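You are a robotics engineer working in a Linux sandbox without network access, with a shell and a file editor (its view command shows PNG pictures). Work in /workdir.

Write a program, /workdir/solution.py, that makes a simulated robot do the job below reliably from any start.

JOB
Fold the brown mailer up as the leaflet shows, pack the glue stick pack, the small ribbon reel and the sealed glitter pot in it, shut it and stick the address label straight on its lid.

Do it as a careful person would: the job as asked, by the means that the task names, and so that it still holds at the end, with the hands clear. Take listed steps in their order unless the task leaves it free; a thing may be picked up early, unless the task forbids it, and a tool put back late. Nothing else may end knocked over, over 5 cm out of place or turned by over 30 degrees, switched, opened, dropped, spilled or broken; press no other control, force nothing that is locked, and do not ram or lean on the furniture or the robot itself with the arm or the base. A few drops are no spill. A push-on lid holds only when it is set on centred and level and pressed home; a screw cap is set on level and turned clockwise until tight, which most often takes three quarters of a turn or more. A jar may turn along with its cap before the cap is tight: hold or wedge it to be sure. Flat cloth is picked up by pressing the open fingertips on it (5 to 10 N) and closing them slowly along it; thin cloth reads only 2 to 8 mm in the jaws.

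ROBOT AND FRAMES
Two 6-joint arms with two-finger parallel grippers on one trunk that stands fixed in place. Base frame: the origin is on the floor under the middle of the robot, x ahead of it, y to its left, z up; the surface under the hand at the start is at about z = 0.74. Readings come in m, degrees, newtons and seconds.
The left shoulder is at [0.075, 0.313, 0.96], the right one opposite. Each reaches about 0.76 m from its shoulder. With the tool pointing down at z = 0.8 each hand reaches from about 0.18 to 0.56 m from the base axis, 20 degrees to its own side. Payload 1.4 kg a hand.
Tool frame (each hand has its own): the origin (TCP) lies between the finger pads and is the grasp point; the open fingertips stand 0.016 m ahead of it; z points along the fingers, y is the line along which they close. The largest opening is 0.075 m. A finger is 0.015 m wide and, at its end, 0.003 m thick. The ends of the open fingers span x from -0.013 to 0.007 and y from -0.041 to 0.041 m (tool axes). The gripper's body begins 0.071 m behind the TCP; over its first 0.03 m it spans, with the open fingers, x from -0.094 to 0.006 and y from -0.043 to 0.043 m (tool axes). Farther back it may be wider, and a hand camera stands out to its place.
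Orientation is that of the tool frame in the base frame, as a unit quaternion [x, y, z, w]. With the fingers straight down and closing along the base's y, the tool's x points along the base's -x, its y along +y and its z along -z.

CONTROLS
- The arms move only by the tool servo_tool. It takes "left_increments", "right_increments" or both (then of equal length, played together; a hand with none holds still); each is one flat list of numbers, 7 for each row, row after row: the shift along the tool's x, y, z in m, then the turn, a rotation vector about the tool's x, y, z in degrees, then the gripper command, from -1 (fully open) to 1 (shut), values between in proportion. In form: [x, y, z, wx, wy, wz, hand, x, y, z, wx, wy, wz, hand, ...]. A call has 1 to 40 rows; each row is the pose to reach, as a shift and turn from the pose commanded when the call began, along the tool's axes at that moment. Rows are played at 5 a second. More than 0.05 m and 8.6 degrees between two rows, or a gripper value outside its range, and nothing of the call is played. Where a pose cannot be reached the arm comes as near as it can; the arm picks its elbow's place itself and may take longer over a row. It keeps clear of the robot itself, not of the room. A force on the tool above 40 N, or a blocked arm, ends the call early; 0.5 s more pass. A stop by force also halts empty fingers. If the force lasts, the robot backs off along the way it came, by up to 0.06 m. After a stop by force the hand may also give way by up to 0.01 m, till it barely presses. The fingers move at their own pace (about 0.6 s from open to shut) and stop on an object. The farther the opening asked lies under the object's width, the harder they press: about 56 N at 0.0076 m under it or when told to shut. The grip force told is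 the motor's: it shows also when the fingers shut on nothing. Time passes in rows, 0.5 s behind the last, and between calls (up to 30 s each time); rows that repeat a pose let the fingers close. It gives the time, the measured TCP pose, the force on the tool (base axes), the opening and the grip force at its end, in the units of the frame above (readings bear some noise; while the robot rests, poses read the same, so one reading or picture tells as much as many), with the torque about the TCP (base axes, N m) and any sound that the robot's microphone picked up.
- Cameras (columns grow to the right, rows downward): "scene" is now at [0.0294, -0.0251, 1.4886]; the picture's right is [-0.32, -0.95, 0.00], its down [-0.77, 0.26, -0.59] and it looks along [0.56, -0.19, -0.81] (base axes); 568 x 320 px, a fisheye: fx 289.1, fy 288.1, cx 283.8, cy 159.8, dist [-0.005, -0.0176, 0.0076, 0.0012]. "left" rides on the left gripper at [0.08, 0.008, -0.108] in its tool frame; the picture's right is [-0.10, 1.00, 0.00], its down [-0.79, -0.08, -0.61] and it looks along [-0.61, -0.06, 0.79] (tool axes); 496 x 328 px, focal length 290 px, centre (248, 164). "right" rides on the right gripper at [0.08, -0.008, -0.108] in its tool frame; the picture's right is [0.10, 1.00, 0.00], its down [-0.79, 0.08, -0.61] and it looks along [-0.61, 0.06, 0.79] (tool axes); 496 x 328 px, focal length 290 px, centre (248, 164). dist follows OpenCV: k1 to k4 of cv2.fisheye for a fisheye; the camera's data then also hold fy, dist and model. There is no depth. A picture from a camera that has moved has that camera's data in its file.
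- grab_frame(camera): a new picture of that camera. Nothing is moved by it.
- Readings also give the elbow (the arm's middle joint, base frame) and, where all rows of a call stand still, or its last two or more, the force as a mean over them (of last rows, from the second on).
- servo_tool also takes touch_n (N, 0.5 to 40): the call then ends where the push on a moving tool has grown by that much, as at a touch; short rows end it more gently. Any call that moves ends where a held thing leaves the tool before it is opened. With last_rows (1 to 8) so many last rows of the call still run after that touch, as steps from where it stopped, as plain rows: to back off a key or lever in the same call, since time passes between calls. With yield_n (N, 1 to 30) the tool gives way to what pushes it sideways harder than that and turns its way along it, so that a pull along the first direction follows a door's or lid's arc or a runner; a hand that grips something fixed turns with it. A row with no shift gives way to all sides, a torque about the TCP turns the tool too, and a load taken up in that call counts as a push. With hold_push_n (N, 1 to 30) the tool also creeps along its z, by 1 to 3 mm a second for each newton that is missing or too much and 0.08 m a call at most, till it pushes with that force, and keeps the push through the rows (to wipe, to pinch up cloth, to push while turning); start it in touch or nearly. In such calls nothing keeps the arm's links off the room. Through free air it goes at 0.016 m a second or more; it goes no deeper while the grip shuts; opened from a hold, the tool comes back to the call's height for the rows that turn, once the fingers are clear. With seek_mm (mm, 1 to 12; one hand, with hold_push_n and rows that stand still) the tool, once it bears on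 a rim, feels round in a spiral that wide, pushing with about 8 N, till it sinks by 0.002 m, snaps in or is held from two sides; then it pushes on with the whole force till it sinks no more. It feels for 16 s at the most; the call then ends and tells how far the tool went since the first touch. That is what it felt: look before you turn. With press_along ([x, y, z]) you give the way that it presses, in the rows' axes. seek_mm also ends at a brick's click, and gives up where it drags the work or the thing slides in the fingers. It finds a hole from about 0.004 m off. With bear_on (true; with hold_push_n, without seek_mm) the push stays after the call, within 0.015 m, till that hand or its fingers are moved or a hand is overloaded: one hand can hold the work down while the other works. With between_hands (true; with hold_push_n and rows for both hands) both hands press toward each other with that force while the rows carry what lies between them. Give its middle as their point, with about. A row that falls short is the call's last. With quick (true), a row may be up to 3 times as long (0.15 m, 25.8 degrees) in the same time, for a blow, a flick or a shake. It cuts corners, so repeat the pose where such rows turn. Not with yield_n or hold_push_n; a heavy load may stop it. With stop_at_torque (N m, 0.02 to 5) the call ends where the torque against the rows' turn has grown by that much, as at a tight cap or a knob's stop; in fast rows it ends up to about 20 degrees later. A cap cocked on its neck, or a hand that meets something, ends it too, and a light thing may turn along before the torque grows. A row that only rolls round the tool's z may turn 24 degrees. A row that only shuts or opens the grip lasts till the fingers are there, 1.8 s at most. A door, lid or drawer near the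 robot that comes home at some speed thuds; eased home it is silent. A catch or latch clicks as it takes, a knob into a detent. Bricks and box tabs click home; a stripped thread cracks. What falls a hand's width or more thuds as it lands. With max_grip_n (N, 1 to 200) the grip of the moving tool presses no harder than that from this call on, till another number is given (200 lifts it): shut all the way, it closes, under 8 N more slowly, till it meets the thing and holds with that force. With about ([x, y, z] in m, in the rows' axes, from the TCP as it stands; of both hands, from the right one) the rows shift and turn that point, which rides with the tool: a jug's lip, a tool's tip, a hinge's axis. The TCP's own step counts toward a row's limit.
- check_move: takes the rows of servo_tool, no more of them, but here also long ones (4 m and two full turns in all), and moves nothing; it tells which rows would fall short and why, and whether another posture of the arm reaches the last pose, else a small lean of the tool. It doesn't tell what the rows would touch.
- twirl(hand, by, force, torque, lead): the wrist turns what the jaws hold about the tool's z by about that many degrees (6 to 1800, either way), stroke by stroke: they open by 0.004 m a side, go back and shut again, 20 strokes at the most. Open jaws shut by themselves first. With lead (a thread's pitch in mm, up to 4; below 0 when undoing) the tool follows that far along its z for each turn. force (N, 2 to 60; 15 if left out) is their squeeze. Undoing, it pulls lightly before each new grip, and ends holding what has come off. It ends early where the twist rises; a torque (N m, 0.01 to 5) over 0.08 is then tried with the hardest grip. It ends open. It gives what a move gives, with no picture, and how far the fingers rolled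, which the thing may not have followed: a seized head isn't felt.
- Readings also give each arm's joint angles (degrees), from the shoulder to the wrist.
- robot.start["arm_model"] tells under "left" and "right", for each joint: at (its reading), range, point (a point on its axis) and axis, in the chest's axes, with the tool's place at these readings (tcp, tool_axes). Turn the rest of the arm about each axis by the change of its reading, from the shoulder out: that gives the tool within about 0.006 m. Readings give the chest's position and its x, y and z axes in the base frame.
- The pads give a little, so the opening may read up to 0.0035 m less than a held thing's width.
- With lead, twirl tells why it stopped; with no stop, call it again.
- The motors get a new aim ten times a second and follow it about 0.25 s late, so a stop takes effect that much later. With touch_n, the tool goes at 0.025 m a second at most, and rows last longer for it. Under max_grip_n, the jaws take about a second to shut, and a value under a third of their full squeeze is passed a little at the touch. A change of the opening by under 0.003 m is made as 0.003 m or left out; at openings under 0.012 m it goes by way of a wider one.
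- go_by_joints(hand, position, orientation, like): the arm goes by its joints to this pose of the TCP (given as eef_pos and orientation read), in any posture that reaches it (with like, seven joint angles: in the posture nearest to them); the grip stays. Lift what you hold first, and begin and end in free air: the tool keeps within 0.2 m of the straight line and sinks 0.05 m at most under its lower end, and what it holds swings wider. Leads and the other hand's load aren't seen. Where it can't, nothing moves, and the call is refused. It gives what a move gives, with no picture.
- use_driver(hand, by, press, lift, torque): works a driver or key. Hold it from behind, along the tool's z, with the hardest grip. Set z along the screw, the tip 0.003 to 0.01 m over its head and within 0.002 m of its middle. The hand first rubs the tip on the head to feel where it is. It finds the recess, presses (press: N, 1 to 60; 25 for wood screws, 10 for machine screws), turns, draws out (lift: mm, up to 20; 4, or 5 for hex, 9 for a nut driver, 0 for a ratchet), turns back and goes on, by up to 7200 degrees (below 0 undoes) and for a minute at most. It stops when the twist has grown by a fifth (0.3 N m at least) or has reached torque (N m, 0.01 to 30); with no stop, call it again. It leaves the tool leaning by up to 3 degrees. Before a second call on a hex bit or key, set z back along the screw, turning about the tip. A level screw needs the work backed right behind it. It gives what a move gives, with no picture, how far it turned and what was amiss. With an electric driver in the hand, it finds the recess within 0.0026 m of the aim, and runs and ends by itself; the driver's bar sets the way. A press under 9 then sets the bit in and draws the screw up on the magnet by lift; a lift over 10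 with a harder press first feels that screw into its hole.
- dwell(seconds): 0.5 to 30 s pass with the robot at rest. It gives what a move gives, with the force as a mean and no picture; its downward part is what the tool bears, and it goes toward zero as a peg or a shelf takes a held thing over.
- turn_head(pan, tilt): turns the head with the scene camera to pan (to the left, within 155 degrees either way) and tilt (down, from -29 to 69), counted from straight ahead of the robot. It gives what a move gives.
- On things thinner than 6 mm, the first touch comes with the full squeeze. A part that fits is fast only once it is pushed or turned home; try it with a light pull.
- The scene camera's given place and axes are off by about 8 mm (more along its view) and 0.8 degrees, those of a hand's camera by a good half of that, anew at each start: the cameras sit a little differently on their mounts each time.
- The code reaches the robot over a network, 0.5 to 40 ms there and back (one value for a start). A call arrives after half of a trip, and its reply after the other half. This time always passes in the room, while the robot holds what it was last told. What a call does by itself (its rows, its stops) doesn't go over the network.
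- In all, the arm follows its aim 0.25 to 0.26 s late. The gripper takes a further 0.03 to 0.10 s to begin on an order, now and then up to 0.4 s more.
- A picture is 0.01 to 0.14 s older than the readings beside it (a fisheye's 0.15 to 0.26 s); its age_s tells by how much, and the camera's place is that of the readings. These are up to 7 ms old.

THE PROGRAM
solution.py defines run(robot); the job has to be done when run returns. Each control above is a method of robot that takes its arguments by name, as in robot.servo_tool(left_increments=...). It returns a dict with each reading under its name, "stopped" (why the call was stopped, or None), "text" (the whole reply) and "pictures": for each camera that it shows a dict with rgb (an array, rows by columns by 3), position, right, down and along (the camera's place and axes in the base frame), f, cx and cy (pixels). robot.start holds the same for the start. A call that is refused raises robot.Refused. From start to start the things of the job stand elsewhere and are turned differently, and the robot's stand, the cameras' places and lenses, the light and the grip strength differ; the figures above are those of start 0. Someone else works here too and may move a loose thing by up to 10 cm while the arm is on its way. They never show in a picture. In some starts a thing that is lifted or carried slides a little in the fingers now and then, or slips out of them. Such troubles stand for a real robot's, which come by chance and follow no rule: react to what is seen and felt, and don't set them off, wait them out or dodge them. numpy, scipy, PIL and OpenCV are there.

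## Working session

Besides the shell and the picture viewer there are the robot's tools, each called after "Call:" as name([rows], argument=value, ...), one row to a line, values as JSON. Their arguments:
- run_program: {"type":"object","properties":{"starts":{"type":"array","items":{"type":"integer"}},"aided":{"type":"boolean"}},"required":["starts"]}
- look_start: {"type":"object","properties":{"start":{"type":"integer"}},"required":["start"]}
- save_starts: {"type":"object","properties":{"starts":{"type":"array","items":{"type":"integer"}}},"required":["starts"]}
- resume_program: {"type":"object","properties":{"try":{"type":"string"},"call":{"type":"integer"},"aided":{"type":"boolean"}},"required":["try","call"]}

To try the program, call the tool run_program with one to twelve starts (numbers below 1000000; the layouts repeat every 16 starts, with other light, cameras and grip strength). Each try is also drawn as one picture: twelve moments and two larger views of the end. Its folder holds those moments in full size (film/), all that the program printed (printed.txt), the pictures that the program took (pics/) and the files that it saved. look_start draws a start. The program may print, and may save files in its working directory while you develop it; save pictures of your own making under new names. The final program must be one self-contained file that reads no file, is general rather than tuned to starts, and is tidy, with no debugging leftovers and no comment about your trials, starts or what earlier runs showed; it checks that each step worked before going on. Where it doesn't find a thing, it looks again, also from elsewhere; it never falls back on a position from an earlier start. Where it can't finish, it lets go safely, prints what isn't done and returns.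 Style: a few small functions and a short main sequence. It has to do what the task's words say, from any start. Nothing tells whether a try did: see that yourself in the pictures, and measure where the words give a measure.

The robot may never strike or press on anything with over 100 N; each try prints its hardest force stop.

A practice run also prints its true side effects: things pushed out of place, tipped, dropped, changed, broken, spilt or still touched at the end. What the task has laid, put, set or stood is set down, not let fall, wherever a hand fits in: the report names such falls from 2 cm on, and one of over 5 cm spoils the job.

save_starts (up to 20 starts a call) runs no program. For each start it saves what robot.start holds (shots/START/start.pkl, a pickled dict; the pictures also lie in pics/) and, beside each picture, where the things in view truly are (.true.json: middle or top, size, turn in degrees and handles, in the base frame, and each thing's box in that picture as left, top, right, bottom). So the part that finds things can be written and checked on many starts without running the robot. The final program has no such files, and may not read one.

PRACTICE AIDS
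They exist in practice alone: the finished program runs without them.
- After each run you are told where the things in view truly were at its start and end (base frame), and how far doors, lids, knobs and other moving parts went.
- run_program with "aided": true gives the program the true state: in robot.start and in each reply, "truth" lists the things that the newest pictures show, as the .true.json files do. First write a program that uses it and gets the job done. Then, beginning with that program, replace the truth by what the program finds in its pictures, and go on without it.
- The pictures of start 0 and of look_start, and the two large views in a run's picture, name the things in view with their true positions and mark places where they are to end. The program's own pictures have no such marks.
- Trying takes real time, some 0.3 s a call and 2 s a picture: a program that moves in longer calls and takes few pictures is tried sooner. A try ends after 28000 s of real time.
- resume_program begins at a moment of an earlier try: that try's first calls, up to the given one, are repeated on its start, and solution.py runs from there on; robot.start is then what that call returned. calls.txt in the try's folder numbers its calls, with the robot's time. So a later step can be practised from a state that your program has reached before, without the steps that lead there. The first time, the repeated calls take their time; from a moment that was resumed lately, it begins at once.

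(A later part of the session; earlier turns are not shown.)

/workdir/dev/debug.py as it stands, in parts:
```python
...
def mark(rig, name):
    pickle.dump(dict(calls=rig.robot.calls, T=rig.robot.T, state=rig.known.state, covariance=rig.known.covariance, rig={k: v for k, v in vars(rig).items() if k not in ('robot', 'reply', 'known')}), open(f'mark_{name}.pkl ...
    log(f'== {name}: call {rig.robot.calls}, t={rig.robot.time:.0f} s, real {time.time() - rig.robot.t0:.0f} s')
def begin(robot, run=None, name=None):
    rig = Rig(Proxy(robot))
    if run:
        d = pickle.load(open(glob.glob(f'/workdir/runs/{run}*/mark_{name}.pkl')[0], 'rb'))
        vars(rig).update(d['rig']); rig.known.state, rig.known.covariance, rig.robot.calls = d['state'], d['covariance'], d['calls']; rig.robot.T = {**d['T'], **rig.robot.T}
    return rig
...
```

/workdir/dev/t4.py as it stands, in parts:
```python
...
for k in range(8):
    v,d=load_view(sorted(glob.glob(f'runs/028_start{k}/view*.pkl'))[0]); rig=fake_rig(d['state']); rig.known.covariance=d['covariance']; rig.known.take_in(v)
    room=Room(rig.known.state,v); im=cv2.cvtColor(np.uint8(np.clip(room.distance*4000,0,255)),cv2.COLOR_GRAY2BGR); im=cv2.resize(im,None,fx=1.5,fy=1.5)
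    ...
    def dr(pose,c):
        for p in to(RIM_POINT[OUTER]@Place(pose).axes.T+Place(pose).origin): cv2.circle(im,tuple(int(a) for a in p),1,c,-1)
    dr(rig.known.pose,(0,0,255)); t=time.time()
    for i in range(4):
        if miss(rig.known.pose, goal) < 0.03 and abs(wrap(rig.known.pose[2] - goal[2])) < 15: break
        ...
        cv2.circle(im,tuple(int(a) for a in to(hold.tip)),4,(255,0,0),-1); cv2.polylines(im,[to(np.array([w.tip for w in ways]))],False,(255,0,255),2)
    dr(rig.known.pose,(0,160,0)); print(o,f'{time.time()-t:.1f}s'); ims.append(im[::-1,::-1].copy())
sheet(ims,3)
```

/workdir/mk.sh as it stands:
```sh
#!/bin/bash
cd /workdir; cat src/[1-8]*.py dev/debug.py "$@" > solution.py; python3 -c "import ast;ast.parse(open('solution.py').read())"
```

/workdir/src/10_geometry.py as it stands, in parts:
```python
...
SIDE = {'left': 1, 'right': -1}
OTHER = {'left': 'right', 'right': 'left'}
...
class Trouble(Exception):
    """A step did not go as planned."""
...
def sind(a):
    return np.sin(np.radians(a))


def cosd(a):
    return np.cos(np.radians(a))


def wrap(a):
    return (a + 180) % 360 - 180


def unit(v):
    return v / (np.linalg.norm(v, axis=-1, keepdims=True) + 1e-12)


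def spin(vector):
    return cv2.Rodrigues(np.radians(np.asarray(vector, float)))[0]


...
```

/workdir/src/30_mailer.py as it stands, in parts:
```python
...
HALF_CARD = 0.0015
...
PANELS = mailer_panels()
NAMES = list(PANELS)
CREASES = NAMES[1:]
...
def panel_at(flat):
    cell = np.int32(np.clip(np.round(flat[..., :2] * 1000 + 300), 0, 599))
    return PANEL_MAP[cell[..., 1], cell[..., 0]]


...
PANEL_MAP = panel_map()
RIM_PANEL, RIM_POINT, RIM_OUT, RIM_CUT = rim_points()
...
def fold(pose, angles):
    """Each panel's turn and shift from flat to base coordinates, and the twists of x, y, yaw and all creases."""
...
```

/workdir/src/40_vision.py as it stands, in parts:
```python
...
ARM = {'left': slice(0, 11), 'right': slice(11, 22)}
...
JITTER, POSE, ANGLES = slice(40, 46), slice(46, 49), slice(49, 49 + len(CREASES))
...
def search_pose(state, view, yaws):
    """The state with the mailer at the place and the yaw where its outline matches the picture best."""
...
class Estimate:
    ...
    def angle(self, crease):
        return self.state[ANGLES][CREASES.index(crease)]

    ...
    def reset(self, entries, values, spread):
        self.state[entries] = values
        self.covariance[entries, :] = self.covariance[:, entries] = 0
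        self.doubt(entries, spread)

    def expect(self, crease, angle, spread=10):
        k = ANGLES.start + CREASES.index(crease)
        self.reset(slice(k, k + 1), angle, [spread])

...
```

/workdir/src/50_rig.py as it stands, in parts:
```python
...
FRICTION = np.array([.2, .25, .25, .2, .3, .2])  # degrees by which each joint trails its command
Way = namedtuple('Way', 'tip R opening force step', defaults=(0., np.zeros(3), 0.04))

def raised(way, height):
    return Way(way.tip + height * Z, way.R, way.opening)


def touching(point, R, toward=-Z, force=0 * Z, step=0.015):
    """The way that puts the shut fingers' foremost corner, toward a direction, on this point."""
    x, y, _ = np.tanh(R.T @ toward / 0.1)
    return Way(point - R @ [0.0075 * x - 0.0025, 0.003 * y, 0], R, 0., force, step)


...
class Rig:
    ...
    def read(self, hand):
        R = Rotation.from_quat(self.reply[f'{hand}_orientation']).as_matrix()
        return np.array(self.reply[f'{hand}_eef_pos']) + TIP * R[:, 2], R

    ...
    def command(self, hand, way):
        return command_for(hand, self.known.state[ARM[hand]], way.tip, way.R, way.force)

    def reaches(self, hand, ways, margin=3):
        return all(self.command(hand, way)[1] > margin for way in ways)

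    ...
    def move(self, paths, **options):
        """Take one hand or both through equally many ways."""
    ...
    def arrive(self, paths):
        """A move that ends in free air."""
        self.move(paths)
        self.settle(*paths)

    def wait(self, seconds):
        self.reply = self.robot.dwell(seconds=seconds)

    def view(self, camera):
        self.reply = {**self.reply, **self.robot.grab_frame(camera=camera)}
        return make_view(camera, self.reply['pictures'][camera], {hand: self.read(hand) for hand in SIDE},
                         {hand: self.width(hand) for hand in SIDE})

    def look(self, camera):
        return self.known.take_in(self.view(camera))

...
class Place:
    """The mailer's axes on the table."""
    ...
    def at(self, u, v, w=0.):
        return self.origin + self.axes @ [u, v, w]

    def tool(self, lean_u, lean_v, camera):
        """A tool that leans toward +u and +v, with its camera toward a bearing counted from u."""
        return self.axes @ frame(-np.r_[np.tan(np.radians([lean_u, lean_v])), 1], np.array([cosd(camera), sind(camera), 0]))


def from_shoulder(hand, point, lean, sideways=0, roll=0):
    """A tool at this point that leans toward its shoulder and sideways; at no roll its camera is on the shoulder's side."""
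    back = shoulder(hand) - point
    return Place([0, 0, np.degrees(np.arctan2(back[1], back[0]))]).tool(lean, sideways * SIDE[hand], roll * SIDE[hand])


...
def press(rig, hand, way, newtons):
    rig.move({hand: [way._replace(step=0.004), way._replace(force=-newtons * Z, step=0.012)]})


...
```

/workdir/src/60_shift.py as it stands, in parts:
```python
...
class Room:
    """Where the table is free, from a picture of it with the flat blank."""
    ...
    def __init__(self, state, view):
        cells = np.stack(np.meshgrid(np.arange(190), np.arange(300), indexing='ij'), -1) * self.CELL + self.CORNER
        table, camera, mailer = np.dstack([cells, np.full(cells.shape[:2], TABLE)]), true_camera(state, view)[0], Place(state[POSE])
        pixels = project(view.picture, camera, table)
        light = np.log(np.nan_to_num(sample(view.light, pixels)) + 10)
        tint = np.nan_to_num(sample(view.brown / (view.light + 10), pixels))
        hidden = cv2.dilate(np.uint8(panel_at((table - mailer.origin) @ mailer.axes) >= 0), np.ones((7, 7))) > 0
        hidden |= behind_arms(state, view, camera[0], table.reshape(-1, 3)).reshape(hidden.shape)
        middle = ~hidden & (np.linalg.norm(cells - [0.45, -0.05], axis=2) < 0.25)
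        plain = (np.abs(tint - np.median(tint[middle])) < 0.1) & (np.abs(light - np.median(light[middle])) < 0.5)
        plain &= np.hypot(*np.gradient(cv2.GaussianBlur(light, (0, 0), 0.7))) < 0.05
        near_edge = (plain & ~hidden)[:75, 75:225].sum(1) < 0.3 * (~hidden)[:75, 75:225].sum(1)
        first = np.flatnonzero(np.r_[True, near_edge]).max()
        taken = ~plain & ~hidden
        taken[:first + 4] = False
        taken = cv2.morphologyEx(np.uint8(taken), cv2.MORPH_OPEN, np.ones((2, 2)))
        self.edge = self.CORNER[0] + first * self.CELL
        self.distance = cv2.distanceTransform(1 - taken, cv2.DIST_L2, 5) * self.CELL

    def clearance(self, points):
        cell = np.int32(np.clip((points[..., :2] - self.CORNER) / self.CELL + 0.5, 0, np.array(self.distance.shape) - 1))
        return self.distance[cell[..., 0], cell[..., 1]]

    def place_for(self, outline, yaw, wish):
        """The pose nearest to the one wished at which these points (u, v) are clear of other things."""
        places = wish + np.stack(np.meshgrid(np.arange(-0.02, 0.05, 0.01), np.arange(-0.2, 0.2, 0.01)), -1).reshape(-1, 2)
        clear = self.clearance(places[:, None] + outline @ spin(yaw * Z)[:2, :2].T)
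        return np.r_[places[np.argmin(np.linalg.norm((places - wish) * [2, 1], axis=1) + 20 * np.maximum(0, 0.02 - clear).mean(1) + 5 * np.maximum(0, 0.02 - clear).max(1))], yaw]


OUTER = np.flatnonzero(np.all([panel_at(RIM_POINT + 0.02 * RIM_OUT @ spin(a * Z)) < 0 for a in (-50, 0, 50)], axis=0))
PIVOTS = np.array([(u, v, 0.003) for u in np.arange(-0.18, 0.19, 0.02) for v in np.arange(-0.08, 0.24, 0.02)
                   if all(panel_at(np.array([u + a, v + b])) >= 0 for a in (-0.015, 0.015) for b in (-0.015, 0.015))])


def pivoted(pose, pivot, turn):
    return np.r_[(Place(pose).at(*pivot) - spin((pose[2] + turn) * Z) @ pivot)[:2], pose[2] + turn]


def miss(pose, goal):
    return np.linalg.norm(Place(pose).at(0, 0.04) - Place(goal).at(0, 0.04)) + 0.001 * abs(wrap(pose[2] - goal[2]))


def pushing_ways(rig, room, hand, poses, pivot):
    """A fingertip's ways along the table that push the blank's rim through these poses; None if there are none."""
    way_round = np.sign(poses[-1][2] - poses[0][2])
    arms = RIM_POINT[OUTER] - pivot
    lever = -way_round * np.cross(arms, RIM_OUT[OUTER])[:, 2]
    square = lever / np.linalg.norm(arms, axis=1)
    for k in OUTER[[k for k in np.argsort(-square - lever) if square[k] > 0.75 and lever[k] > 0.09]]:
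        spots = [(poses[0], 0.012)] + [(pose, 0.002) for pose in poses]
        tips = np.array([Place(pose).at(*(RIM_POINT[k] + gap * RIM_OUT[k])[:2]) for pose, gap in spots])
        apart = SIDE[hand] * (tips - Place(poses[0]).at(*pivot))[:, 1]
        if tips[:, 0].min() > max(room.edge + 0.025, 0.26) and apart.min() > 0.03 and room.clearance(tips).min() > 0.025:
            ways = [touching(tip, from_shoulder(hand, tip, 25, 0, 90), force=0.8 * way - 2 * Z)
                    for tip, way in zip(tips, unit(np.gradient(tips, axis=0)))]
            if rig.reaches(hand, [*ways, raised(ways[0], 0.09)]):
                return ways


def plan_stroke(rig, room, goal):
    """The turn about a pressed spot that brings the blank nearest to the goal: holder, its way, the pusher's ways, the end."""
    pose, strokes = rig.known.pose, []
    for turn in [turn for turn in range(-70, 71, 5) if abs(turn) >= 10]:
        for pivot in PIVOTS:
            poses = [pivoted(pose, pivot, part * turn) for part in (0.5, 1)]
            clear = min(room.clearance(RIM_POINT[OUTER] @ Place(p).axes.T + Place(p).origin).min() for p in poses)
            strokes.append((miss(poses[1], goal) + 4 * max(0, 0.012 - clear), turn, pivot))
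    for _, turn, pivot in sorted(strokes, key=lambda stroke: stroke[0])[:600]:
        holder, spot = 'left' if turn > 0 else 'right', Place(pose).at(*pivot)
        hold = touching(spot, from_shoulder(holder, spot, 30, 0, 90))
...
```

View /workdir/v/a.png

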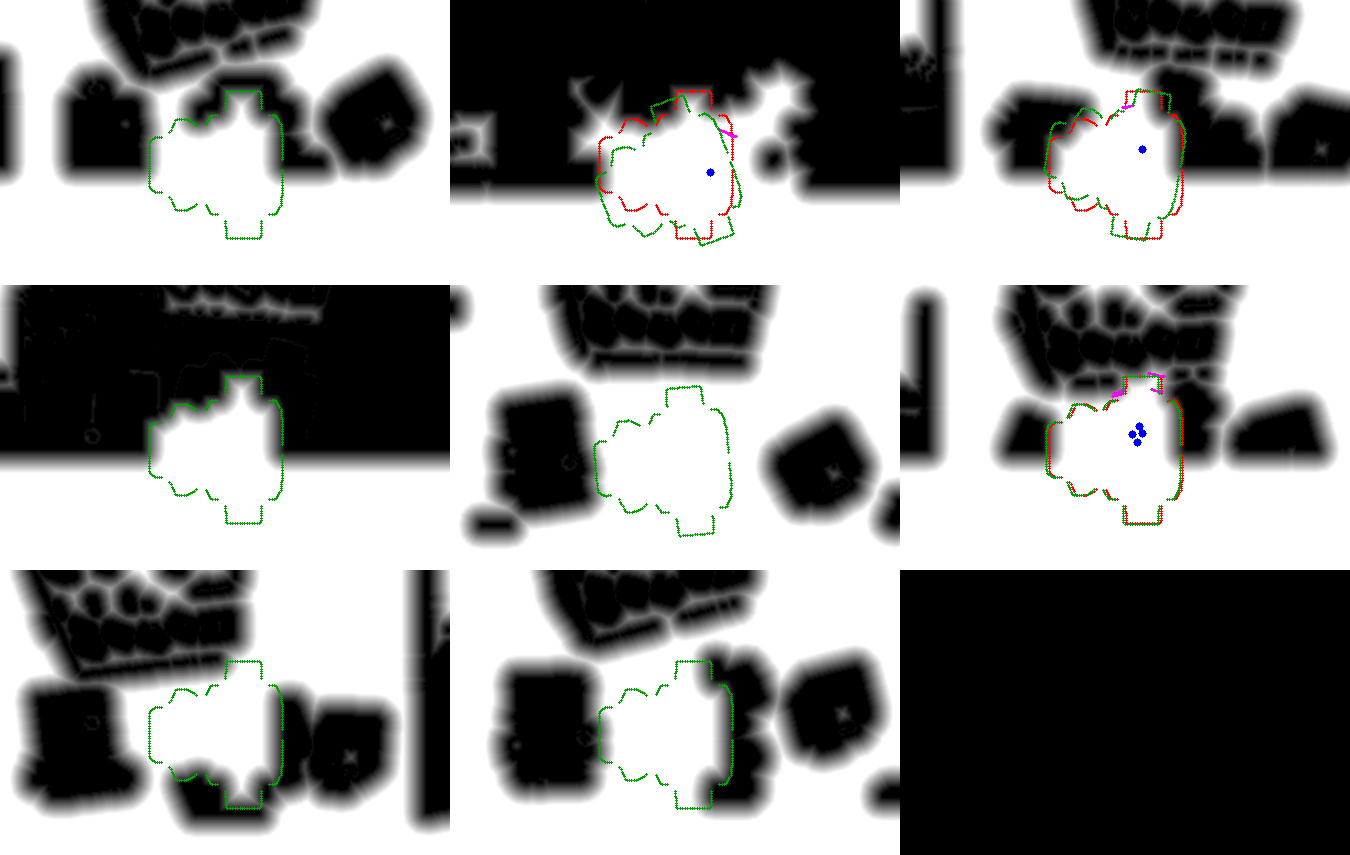

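```bash
cd /workdir && python3 - <<'E'
s=open('dev/t4.py').read()
s=s.replace("rig.known.covariance=d['covariance'];","rig.known.reset(POSE,search_pose(rig.known.state,v,range(0,360,5))[POSE],(.008,.008,3));")
open('dev/t4.py','w').write(s)
s=open('src/60_shift.py').read()
a=s.index("        places = wish"); b=s.index("\n\nOUTER")
s=s[:a]+'''        places = np.array([(x, y) for x in np.arange(max(0.33, self.edge + 0.06), 0.46, 0.01) for y in np.arange(-0.25, 0.2, 0.01)])
        lack = np.maximum(0, 0.02 - self.clearance(places[:, None] + outline @ spin(yaw * Z)[:2, :2].T))
        return np.r_[places[np.argmin(np.linalg.norm(places - wish, axis=1) + 20 * lack.mean(1) + 5 * lack.max(1))], yaw]
'''+s[b:]
open('src/60_shift.py','w').write(s)
E
python3 dev/t4.py
```

```text
0 edge 0.23 goal [  0.39   0.03 180.  ] | right [  0.38   0.02 200.15] | right [  0.39   0.03 180.15] 1.1s
1 edge 0.33 goal [  0.39  -0.04 180.  ] | right [  0.42  -0.16 197.63] | right [  0.41  -0.14 182.63]there is no way to turn the blank 4.8s
2 edge 0.24 goal [  0.39  -0.02 180.  ] | left [  0.37  -0.05 194.12] | right [  0.4   -0.03 169.12] 1.1s
3 edge 0.27 goal [ 0.39 -0.1   0.  ] | right [  0.36  -0.08 289.63] | left [  0.4   -0.1  359.63] 1.5s
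4 edge 0.20 goal [ 0.39 -0.03  0.  ] 0.0sTraceback (most recent call last):
  File "/workdir/dev/t4.py", line 8, in <module>
    goal=room.place_for(RIM_POINT[OUTER][:,:2],yaw,np.array([0.39,0.03 if yaw else -0.03])); o=f'{k} edge {room.edge:.2f} goal {goal}'
  File "<string>", line 35, in place_for
ValueError: operands could not be broadcast together with shapes (0,1) (188,2) 
```

View /workdir/v/a.png

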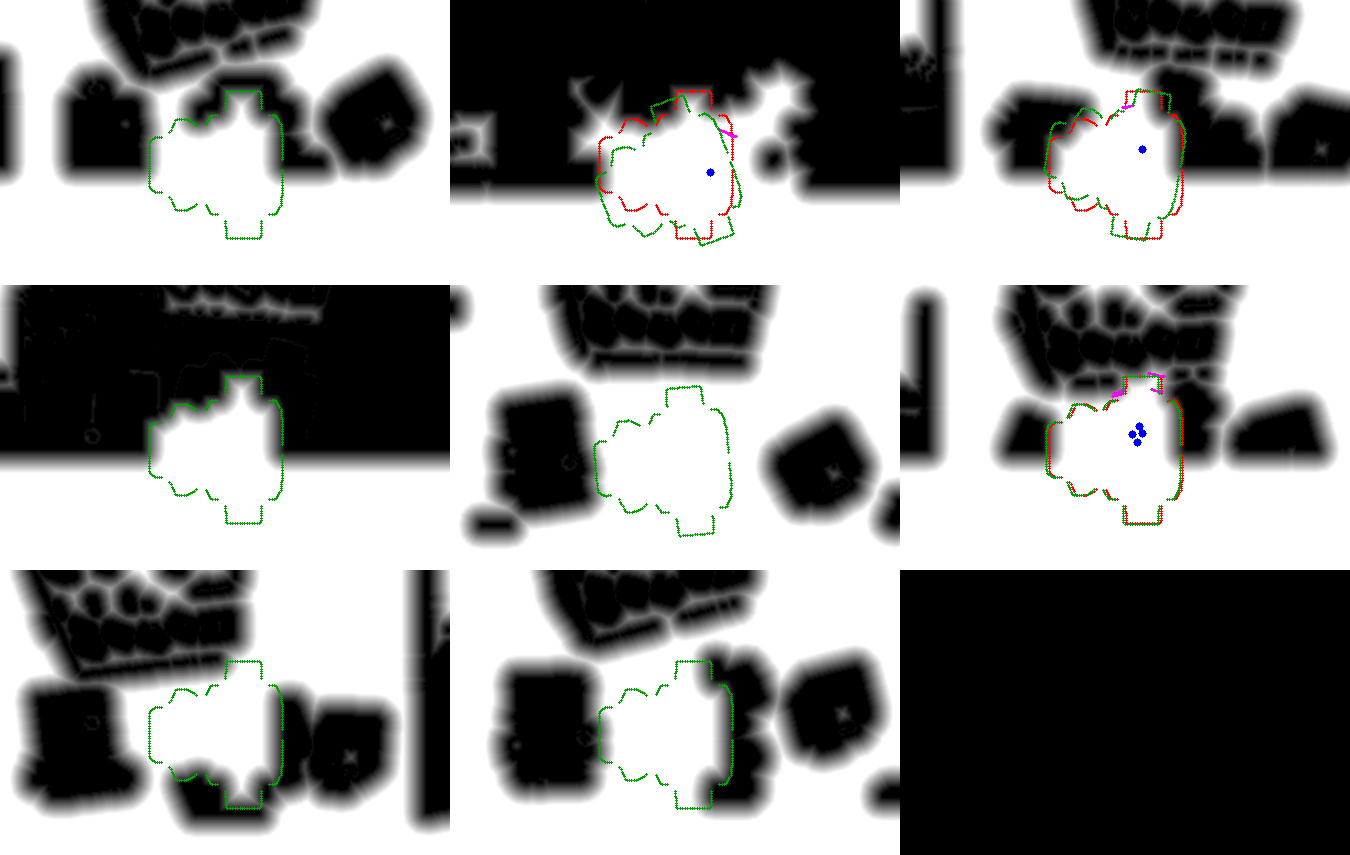

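```bash
cd /workdir && python3 - <<'E'
s=open('src/60_shift.py').read()
s=s.replace('''        near_edge = (plain & ~hidden)[:75, 75:225].sum(1) < 0.3 * (~hidden)[:75, 75:225].sum(1)
        first = np.flatnonzero(np.r_[True, near_edge]).max()
''','''        on_table = (plain & ~hidden)[:, 75:225].sum(1) > 0.4 * (~hidden)[:, 75:225].sum(1)
        first = min(60, np.convolve(on_table, np.ones(6), 'valid').argmax())
''')
a=s.index("OUTER = ")
s=s[:a]+'''OUTER = np.flatnonzero(np.all([panel_at(RIM_POINT + 0.02 * RIM_OUT @ spin(a * Z)) < 0 for a in (-50, 0, 50)], axis=0))
CENTRE = np.r_[np.argwhere(PANEL_MAP >= 0).mean(0)[::-1] / 1000 - 0.3, 0]
DRAG_RADIUS = 0.115  # the mean distance of the blank's friction from its centre


def strokes():
    """Pushes on the flat blank: the rim point, the pole about which the blank then turns, and the turn."""
    found = []
    for k in OUTER[::2]:
        for push in -RIM_OUT[k] @ np.array([spin(a * Z) for a in (-10, 0, 10)]):
            lever = np.cross(RIM_POINT[k] - CENTRE, push)[2] + 1e-6
            pole = CENTRE + np.cross(Z, push) * DRAG_RADIUS ** 2 / lever
            reach = np.linalg.norm(RIM_POINT[k] - pole) * np.sign(lever)
            found += [(k, pole, np.degrees(length / reach)) for length in (0.025, 0.05, 0.08, 0.12, 0.17, 0.23)
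                      if length < 0.09 + abs(lever)]
    return found


def pivoted(pose, pole, turn):
    return np.r_[(Place(pose).at(*pole) - spin((pose[2] + turn) * Z) @ pole)[:2], pose[2] + turn]


def misses(poses, goal):
    """How far poses are from the goal, with a degree of yaw counted as 1.5 mm."""
    centres = [p[..., 0] + 1j * (p[..., 1] + CENTRE[1] * np.exp(1j * np.radians(p[..., 2]))) for p in (poses, goal)]
    return np.hypot(np.abs(centres[0] - centres[1]), 0.0015 * wrap(poses[..., 2] - goal[2]))


def followed(poses, changes):
    """Poses after changes that are given in their own axes."""
    shift = (changes[..., 0] + 1j * changes[..., 1]) * np.exp(1j * np.radians(poses[..., 2]))
    return poses + np.stack(np.broadcast_arrays(shift.real, shift.imag, changes[..., 2]), -1)


def pushing_ways(rig, room, poses, k):
    """A hand and its fingertip's ways along the table that push this rim point through the poses."""
    clear = [room.clearance(RIM_POINT[OUTER] @ Place(pose).axes.T + Place(pose).origin).min() for pose in poses]
    spots = [(poses[0], 0.014)] + [(pose, 0.004) for pose in poses]
    tips = np.array([Place(pose).at(*(RIM_POINT[k] + gap * RIM_OUT[k])[:2]) for pose, gap in spots])
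    pushes = unit(np.gradient(tips, axis=0))
    if min(clear) < min(0.008, clear[0]) or room.clearance(tips).min() < 0.03 or tips[:, 0].min() < max(room.edge + 0.015, 0.25):
        return None
    for lean in 0, 15, 30, 40:
        for hand in sorted(SIDE, key=lambda hand: -SIDE[hand] * tips[0, 1]):
            ways = [touching(tip, from_shoulder(hand, tip, lean, 0, 90), force=0.7 * push - 2 * Z) for tip, push in zip(tips, pushes)]
            if all(way.R[:, 2] @ push > -0.1 for way, push in zip(ways, pushes)) and rig.reaches(hand, [*ways, raised(ways[0], 0.09)], 5):
                return hand, ways


def turn_flat_blank(rig, room, goal):
    """Push the blank by its rim till it lies near the goal, each time by the best first of two strokes."""
    pushes = strokes()
    changes = np.array([pivoted(np.zeros(3), pole, turn) for _, pole, turn in pushes])
    for _ in range(10):
        pose = rig.known.pose
        if misses(pose, goal) < 0.025:
            return
        ends = followed(pose, changes)
        later = misses(followed(ends[:, None], changes[::5]), goal).min(1)
        for best in np.argsort(0.4 * misses(ends, goal) + np.minimum(misses(ends, goal), later + 0.01)):
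            k, pole, turn = pushes[best]
            plan = pushing_ways(rig, room, [pivoted(pose, pole, part) for part in np.linspace(0, turn, 7)], k)
            if plan:
                break
        else:
            break
        hand, ways = plan
        come_down(rig, {hand: ways[0]})
        rig.move({hand: [ways[0]._replace(force=0 * Z, step=0.004), *ways]})
        let_go(rig, {hand: ways[-1]})
        park(rig, hand)
        rig.known.reset(POSE, ends[best], (0.01, 0.01, 5))
        locate(rig)
    if misses(rig.known.pose, goal) > 0.05:
        raise Trouble('the blank could not be turned')
'''
open('src/60_shift.py','w').write(s)
s=open('dev/t4.py').read()
a=s.index("    for i in range(4)"); b=s.index("    dr(rig.known.pose,(0,160,0))")
s=s[:a]+'''    rig.move=rig.arrive=lambda p:None
    def come_down(rig,ways): pass
    def let_go(rig,ways): global last; last=ways
    def park(rig,h): pass
    def locate(rig):
        global o; o+=f' | {list(last)[0][0]} {rig.known.pose}'; cv2.circle(im,tuple(int(a) for a in to(list(last.values())[0].tip)),3,(255,0,0),-1)
    try: turn_flat_blank(rig,room,goal)
    except Trouble as e: o+=str(e)
'''+s[b:]
open('dev/t4.py','w').write(s)
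E
python3 dev/t4.py
```

```text
0 edge 0.24 goal [  0.39   0.03 180.  ] | r [  0.41   0.03 233.52] | l [  0.39   0.02 195.99] | r [  0.38   0.03 178.84] 0.1s
1 edge 0.33 goal [  0.39  -0.04 180.  ] | r [  0.47  -0.09 198.61] | r [  0.44  -0.07 217.82] | r [  0.43  -0.05 208.63] | l [  0.41  -0.08 179.71] | r [  0.39  -0.04 177.63] 1.1s
2 edge 0.24 goal [  0.39  -0.02 180.  ] | r [  0.38  -0.03 185.42] 0.1s
3 edge 0.28 goal [ 0.39 -0.1   0.  ] | r [  0.49  -0.1  345.49] | r [  0.48  -0.09 357.57] | l [  0.44  -0.11 347.41] | r [  0.43  -0.1  359.49] | l [  0.43  -0.09 370.72] | l [  0.39  -0.14 352.9 ] | r [  0.39  -0.1  360.78] 2.8s
4 edge 0.20 goal [ 0.39 -0.03  0.  ] 0.0s
5 edge 0.19 goal [  0.38  -0.01 180.  ] | l [  0.41  -0.07 143.82] | r [  0.38  -0.01 181.47] 0.1s
6 edge 0.19 goal [  0.39   0.04 180.  ] | r [  0.35   0.03 197.77] | r [  0.34   0.03 192.64] | r [  0.35   0.03 198.78] | r [  0.34   0.03 193.86] | l [  0.35   0.03 188.73] | r [  0.35   0.03 194.31] | r [  0.38   0.06 184.15] 0.4s
7 edge 0.23 goal [  0.39   0.03 180.  ] | r [  0.38   0.03 153.22] | r [  0.38   0.05 164.31] | l [  0.38   0.03 167.81] | r [  0.39   0.03 178.87] 0.2s
```

View /workdir/v/a.png

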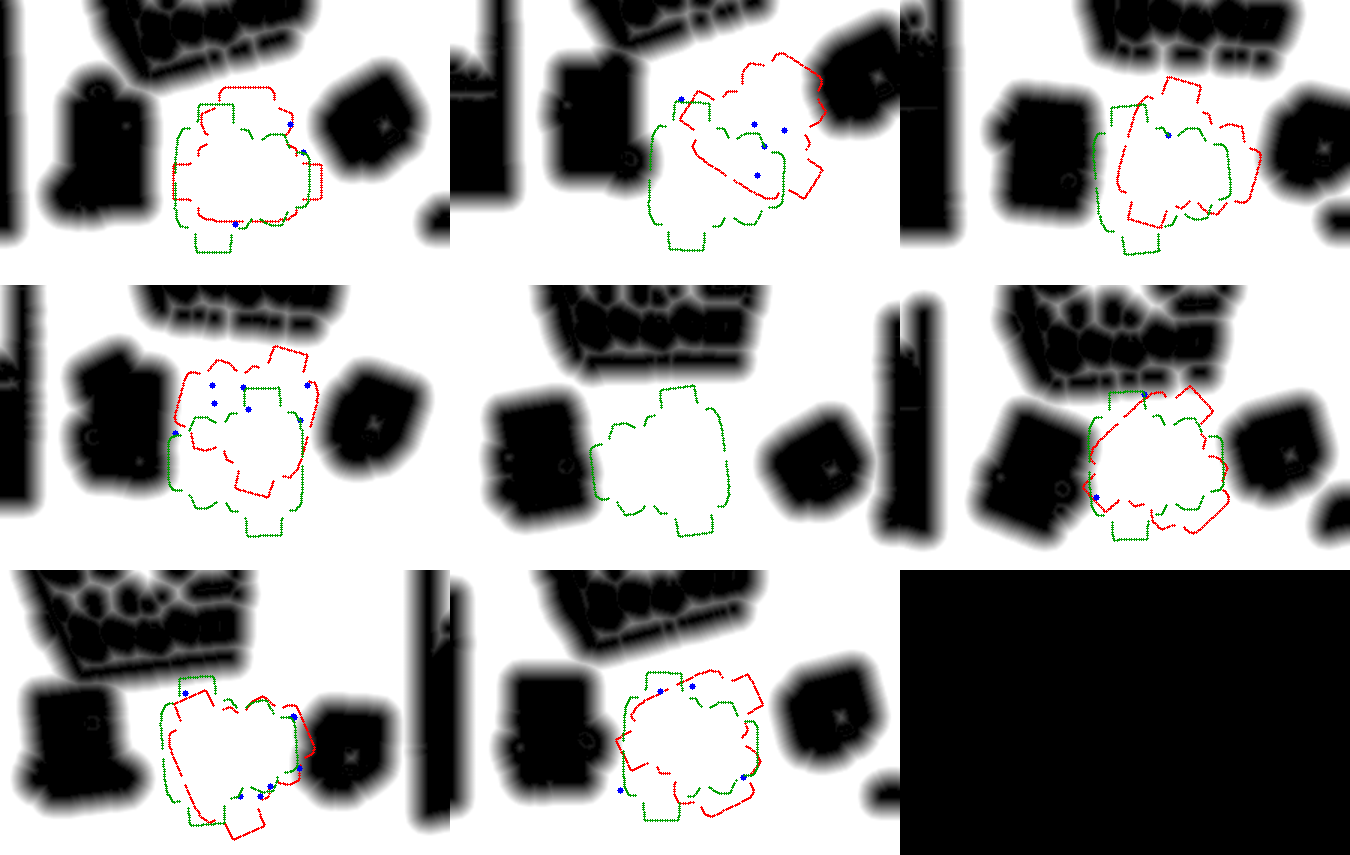

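```bash
cd /workdir && cat > src/70_fold.py <<'E'


# ---------------------------------------------------------------- bending creases

class Hinge:
    """A point of a crease, with the directions of its panel when flat and when folded square."""

    def __init__(self, rig, crease, at=0., angles=None):
        panel, known = PANELS[crease], rig.known
        R, t, _ = fold(known.pose, [(angles or {}).get(name, known.angle(name)) for name in CREASES])
        R, t = R[NAMES.index(panel.parent)], t[NAMES.index(panel.parent)]
        self.point = R @ (panel.crease + at * np.abs(np.cross(panel.way, Z))) + t
        self.flat, self.square = R @ panel.way, R @ Z
        self.length = np.ptp(panel.outline @ np.cross(panel.way, Z))

    def along(self, angle):
        return cosd(angle) * self.flat + sind(angle) * self.square

    def push(self, angle, radius, R, effort=1., gap=0.):
        """The way in which a fingertip holds the panel at this angle from its outer side."""
        normal = self.along(angle + 90)
        moment = CREASE_STIFFNESS * self.length * (0.45 * angle + 5.5)
        return touching(self.point + radius * self.along(angle) - (HALF_CARD + gap) * normal, R, normal, effort * moment / radius * normal)


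CREASE_STIFFNESS = 0.0367  # N m per degree of spring-back and metre of crease
KEPT = 0.6                 # the part of a bend that stays after it has been held


def bear(rig, hand, way, direction):
    """Push on along a direction till the soft arm has truly come to this way."""
    extra = 0.
    for _ in range(3):
        lack = (way.tip + FLEX * way.force - rig.pose(hand)[0]) @ direction
        if abs(lack) < 0.0015:
            break
        extra = np.clip(extra + 1.2 * lack, -0.025, 0.025)
        rig.move({hand: [way._replace(tip=way.tip + extra * direction)]})


def edge_way(hinge, R, opening, radius, angle, height=0., force=0 * Z, step=0.012):
    """The way that puts the outer finger's pad at a panel's edge."""
    outer = R[:, 1] * np.sign(R[:, 1] @ hinge.flat)
    return Way(hinge.point + radius * hinge.along(angle) + (height - HALF_CARD) * Z - opening / 2 * outer, R, opening, force, step)


def lift_edge(rig, hand, hinge, R, opening, radius, newtons, top):
    """Press a pad against the edge of a panel that lies flat, and lead it up along its arc by friction."""
    way = lambda *args, **options: edge_way(hinge, R, opening, *args, **options)
    rig.move({hand: [way(radius + 0.012, 0, -0.005, step=0.004)]})
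    floor = (rig.pose(hand)[0] - way(radius, 0).tip)[2]
    ways = [way(radius + 0.012, 0, floor), way(radius - 0.004, 0, floor - 0.001, step=0.004), way(radius, 0, floor, -newtons * hinge.flat - Z)]
    ways += [way(radius, a, floor, 2 * min(1, a / 20) * hinge.along(a + 90) - newtons * hinge.along(a)) for a in range(10, top + 1, 10)]
    rig.move({hand: ways})
    return floor


def ease_edge(rig, hand, hinge, R, opening, radius, newtons, top, floor):
    """Let a lifted edge spring back, and take the pad off it."""
    angles = np.linspace(top, KEPT * top, 4)
    ways = [edge_way(hinge, R, opening, radius, a, floor, part * (2 * hinge.along(a + 90) - newtons * hinge.along(a)))
            for a, part in zip(angles, (1, 0.7, 0.4, 0))]
    off = edge_way(hinge, R, opening, radius + 0.015, angles[-1])
    rig.arrive({hand: [*ways[1:], off, raised(off, 0.03)]})


def start_back_wall(rig, front_hand, near):
    """Hold the back wall down and lift the blank's front edge, which leaves the lid standing off the table."""
    mailer, lid_hand, camera = rig.mailer(), OTHER[front_hand], 90 - 90 * near
    hinge = Hinge(rig, 'back', 0.03 * near)
    hinge.flat = -hinge.flat
    hold, R = touching(mailer.at(0.03 * near, 0.085, 0.003), mailer.tool(0, 30, camera)), mailer.tool(0, -6, camera)
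    come_down(rig, {lid_hand: hold, front_hand: edge_way(hinge, R, 0.03, 0.168, 0)})
    press(rig, lid_hand, hold, 18)
    floor = lift_edge(rig, front_hand, hinge, R, 0.03, 0.156, 8, 60)
    rig.wait(6)
    ease_edge(rig, front_hand, hinge, R, 0.03, 0.156, 8, 60, floor)
    let_go(rig, {lid_hand: hold})
    rig.known.expect('back', 30, 8)


def bend_back_wall(rig, front_hand, near, top):
    """Hold the base and push the back wall over from behind."""
    mailer, lid_hand, camera = rig.mailer(), OTHER[front_hand], 90 - 90 * near
    hinge, now = Hinge(rig, 'back'), rig.known.angle('back')
    hold = touching(mailer.at(0, -0.035, 0.003), mailer.tool(0, -52, camera))

    def way(angle, **options):
        radius = np.interp(angle, (45, 70, 90, 110, 140), (0.175, 0.115, 0.09, 0.075, 0.068))
        return hinge.push(angle, radius, mailer.tool(0, np.clip(122 - angle, 10, 65), camera), **options)

    first = way(now, effort=0, gap=0.02)
    rig.arrive({lid_hand: [Way(first.tip + 0.05 * mailer.v + 0.09 * Z, first.R), Way(first.tip + 0.05 * mailer.v, first.R), first]})
    rig.move({lid_hand: [way(angle, effort=min(1, (angle - now) / 25)) for angle in np.linspace(now, top, 12)]})
    bear(rig, lid_hand, way(top), hinge.along(top + 90))
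    rig.wait(10)
    ways = [way(top - (1 - KEPT) * top * part, effort=1 - part) for part in np.linspace(0.2, 1, 5)]
    rig.arrive({lid_hand: [*ways, way(KEPT * top, effort=0, gap=0.04)]})
    rig.known.expect('back', KEPT * top, 6)
    rig.known.expect('lid', 2, 4)
E
python3 - <<'E'
s=open('src/50_rig.py').read()
s=s.replace("Way = namedtuple(","FLEX = 0.00025                                   # metres per newton by which the links bend, unseen by the readings\nWay = namedtuple(")
s=s.replace("self.known.state[ARM[hand]], way.tip, way.R, way.force)","self.known.state[ARM[hand]], way.tip + FLEX * way.force, way.R, way.force)")
open('src/50_rig.py','w').write(s)
E
cat > dev/r4.py <<'E'
def test(robot):
    rig = begin(robot, '025', 'calibrated')
    park(rig, *SIDE, wide=True)
    room = rig.room = Room(rig.known.state, rig.view('scene'))
    turn_flat_blank(rig, room, room.place_for(RIM_POINT[OUTER][:, :2], 180, np.array([0.38, 0.03])))
    mark(rig, 'turned')
    start_back_wall(rig, 'left', 1)
    mark(rig, 'x')
    mailer = rig.mailer()
    hold = touching(mailer.at(0, -0.035, 0.003), mailer.tool(0, -52, 0))
    park(rig, 'right')
    come_down(rig, {'left': hold}, 0.12)
    press(rig, 'left', hold, 13)
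    locate(rig); rig.look('left')
    bend_back_wall(rig, 'left', 1, 140)
    let_go(rig, {'left': hold}, 0.05)
    park(rig, *SIDE); locate(rig)
    mark(rig, 'back')
E
./mk.sh dev/r4.py
```

```text
(no output)
```

Call:
resume_program(try="025_start9", call=27, aided=true)

```text
start 9: the program ran to its end; ended at 67 s after 9 calls; force stops 1, the hardest at 40 N; side effects: none; picture: runs/029_start9/film.png
truly, at the start (base frame, m): brown mailer middle [0.428, 0.02, 0.741], turned -122.0 degrees; glue stick pack middle [0.567, 0.437, 0.757], turned -169.0 degrees; brown mailer inside top [0.431, 0.018, 0.743], turned -122.0 degrees; small ribbon reel middle [0.495, 0.286, 0.764], turned 36.0 degrees; sealed glitter pot middle [0.448, 0.405, 0.765], turned 146.0 degrees; address label middle [0.488, -0.289, 0.815], turned -122.0 degrees; label feeder middle [0.527, -0.314, 0.777], turned -122.0 degrees; brown mailer right inner wall middle [0.336, -0.128, 0.741], turned to -0.0 degrees (shut 90.0, open 0.0); brown mailer right wall top middle [0.351, -0.103, 0.741], turned to -0.0 degrees (shut 90.0, open 0.0); order parts board middle [0.49, 0.346, 0.746], turned -90.0 degrees; brown mailer right back ear middle [0.436, -0.112, 0.741], turned to 0.0 degrees (shut 90.0, open 0.0); brown mailer right outer wall middle [0.367, -0.078, 0.741], turned to -0.0 degrees (shut 90.0, open 0.0); brown mailer right lid wing middle [0.509, -0.144, 0.741], turned to 0.0 degrees (shut 90.0, open 0.0); brown mailer right front ear middle [0.306, -0.031, 0.741], turned to -0.0 degrees (shut 90.0, open 0.0)
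truly, at the end (base frame, m): brown mailer middle [0.412, 0.066, 0.742], turned -152.0 degrees; brown mailer inside top [0.414, 0.063, 0.743], turned -152.0 degrees; small ribbon reel middle [0.495, 0.286, 0.764], turned 36.0 degrees; sealed glitter pot middle [0.448, 0.405, 0.765], turned 146.0 degrees; address label middle [0.488, -0.289, 0.815], turned -122.0 degrees; brown mailer left lid wing middle [0.571, -0.025, 0.742], turned to -0.0 degrees (shut 90.0, open 0.0); brown mailer left back ear middle [0.543, 0.05, 0.742], turned to 0.0 degrees (shut 90.0, open 0.0); brown mailer lid middle [0.486, -0.07, 0.742], turned to 0.0 degrees (shut 90.0, open 0.0); brown mailer back wall middle [0.449, -0.002, 0.742], turned to -0.0 degrees (shut 90.0, open 0.0); brown mailer left outer wall middle [0.514, 0.121, 0.742], turned to 0.0 degrees (shut 90.0, open 0.0); brown mailer left wall top middle [0.54, 0.135, 0.742], turned to 0.0 degrees (shut 90.0, open 0.0); brown mailer left inner wall middle [0.566, 0.149, 0.742], turned to -0.0 degrees (shut 90.0, open 0.0); brown mailer tuck flap middle [0.52, -0.134, 0.742], turned to -0.0 degrees (shut 90.0, open 0.0); brown mailer left front ear middle [0.471, 0.185, 0.742], turned to 0.0 degrees (shut 90.0, open 0.0); brown mailer right lid wing middle [0.401, -0.116, 0.742], turned to 0.0 degrees (shut 90.0, open 0.0); brown mailer right back ear middle [0.354, -0.052, 0.742], turned to 0.0 degrees (shut 90.0, open 0.0)
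truly, parts that move: brown mailer right inner wall turns from 90 (shut) to 0 (open) degrees: -0 at the start, -0 to 0.1 on the way, 0.1 at the end; brown mailer right wall top turns from 90 (shut) to 0 (open) degrees: -0 at the start, -0.1 to -0 on the way, -0.1 at the end; brown mailer right back ear turns from 90 (shut) to 0 (open) degrees: 0 at the start, 0 to 0 on the way, 0 at the end; brown mailer right outer wall turns from 90 (shut) to 0 (open) degrees: -0 at the start, -0 to -0 on the way, 0 at the end; brown mailer right lid wing turns from 90 (shut) to 0 (open) degrees: 0 at the start, 0 to 0 on the way, 0 at the end; brown mailer right front ear turns from 90 (shut) to 0 (open) degrees: -0 at the start, -0 to -0 on the way, 0 at the end; brown mailer left front ear turns from 90 (shut) to 0 (open) degrees: -0 at the start, -0 to -0 on the way, 0 at the end; brown mailer front wall turns from 90 (shut) to 0 (open) degrees: 0 at the start, 0 to 0 on the way, -0 at the end
```

```bash
cd /workdir && cat $(ls -d runs/* | tail -1)/log.txt
```

```text
28 arrive: l(-313 -446 213) e(1 0 3) F(3 1 -2) w75 r(572 103 209) e(1 2 -1) F(-0 -1 -0) w75 | (428 20 741) -122 t0 
30 arrive: r(151 56 15) e(-5 -4 3) F(-1 0 1) w0 | (428 20 741) -122 t0 
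31 turn_flat_blank: r(127 -64 -1) e(1 1 -1) F(3 0 5) w0 | (413 73 742) -148 t0 
32 arrive: r(129 -64 89) e(4 1 -1) F(1 1 -1) w0 | (413 73 742) -148 t0 
33 arrive: r(369 13 189) e(1 2 -1) F(-0 1 -0) w0 | (413 73 742) -148 t0 
34   look scene ok n239 0.94  (420 71 212)  | (413 73 742) -148 t0 
35 arrive: l(-124 129 18) e(-4 3 5) F(-1 1 -0) w0 | (413 73 742) -148 t0 
   >> stopped in row 11 (left hand): the force on the tool passed its limit at 40 N (the readings are from after the stop); the commanded pose is now the measured one
   !! a move ended early: stopped in row 11 (left hand): the force on the tool passed its limit at 40 N (the readings are from after the stop); the commanded pose is now the measured one {'left': [34, 34, 34, 34, 34, 34, 34, 34, 34]}
36 turn_flat_blank: l(-105 139 1) e(-141 -71 -0) F(-0 -0 0) w0 | (412 66 742) -152 t0 
^^^^^^^^^^^^^^^^^^^^^^^^^^^^^^^^^^^^^^^^^^^^^^^^^^^^^^^^^^^^^^
  File "solution.py", line 778, in turn_flat_blank
    rig.move({hand: [ways[0]._replace(force=0 * Z, step=0.004), *ways]})
    ~~~~~~~~^^^^^^^^^^^^^^^^^^^^^^^^^^^^^^^^^^^^^^^^^^^^^^^^^^^^^^^^^^^^
  File "solution.py", line 916, in _dbg_move
    try: _move(rig, paths, *a, **k)
         ~~~~~^^^^^^^^^^^^^^^^^^^^^
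  File "solution.py", line 543, in move
    self.play({hand: rows[hand][first:first + 41] for hand in paths}, options)
    ~~~~~~~~~^^^^^^^^^^^^^^^^^^^^^^^^^^^^^^^^^^^^^^^^^^^^^^^^^^^^^^^^^^^^^^^^^
  File "solution.py", line 559, in play
    raise Trouble(f"a move ended early: {self.reply['stopped'] or 'out of reach'}")
<run_path>.Trouble: a move ended early: stopped in row 11 (left hand): the force on the tool passed its limit at 40 N (the readings are from after the stop); the commanded pose is now the measured one
```

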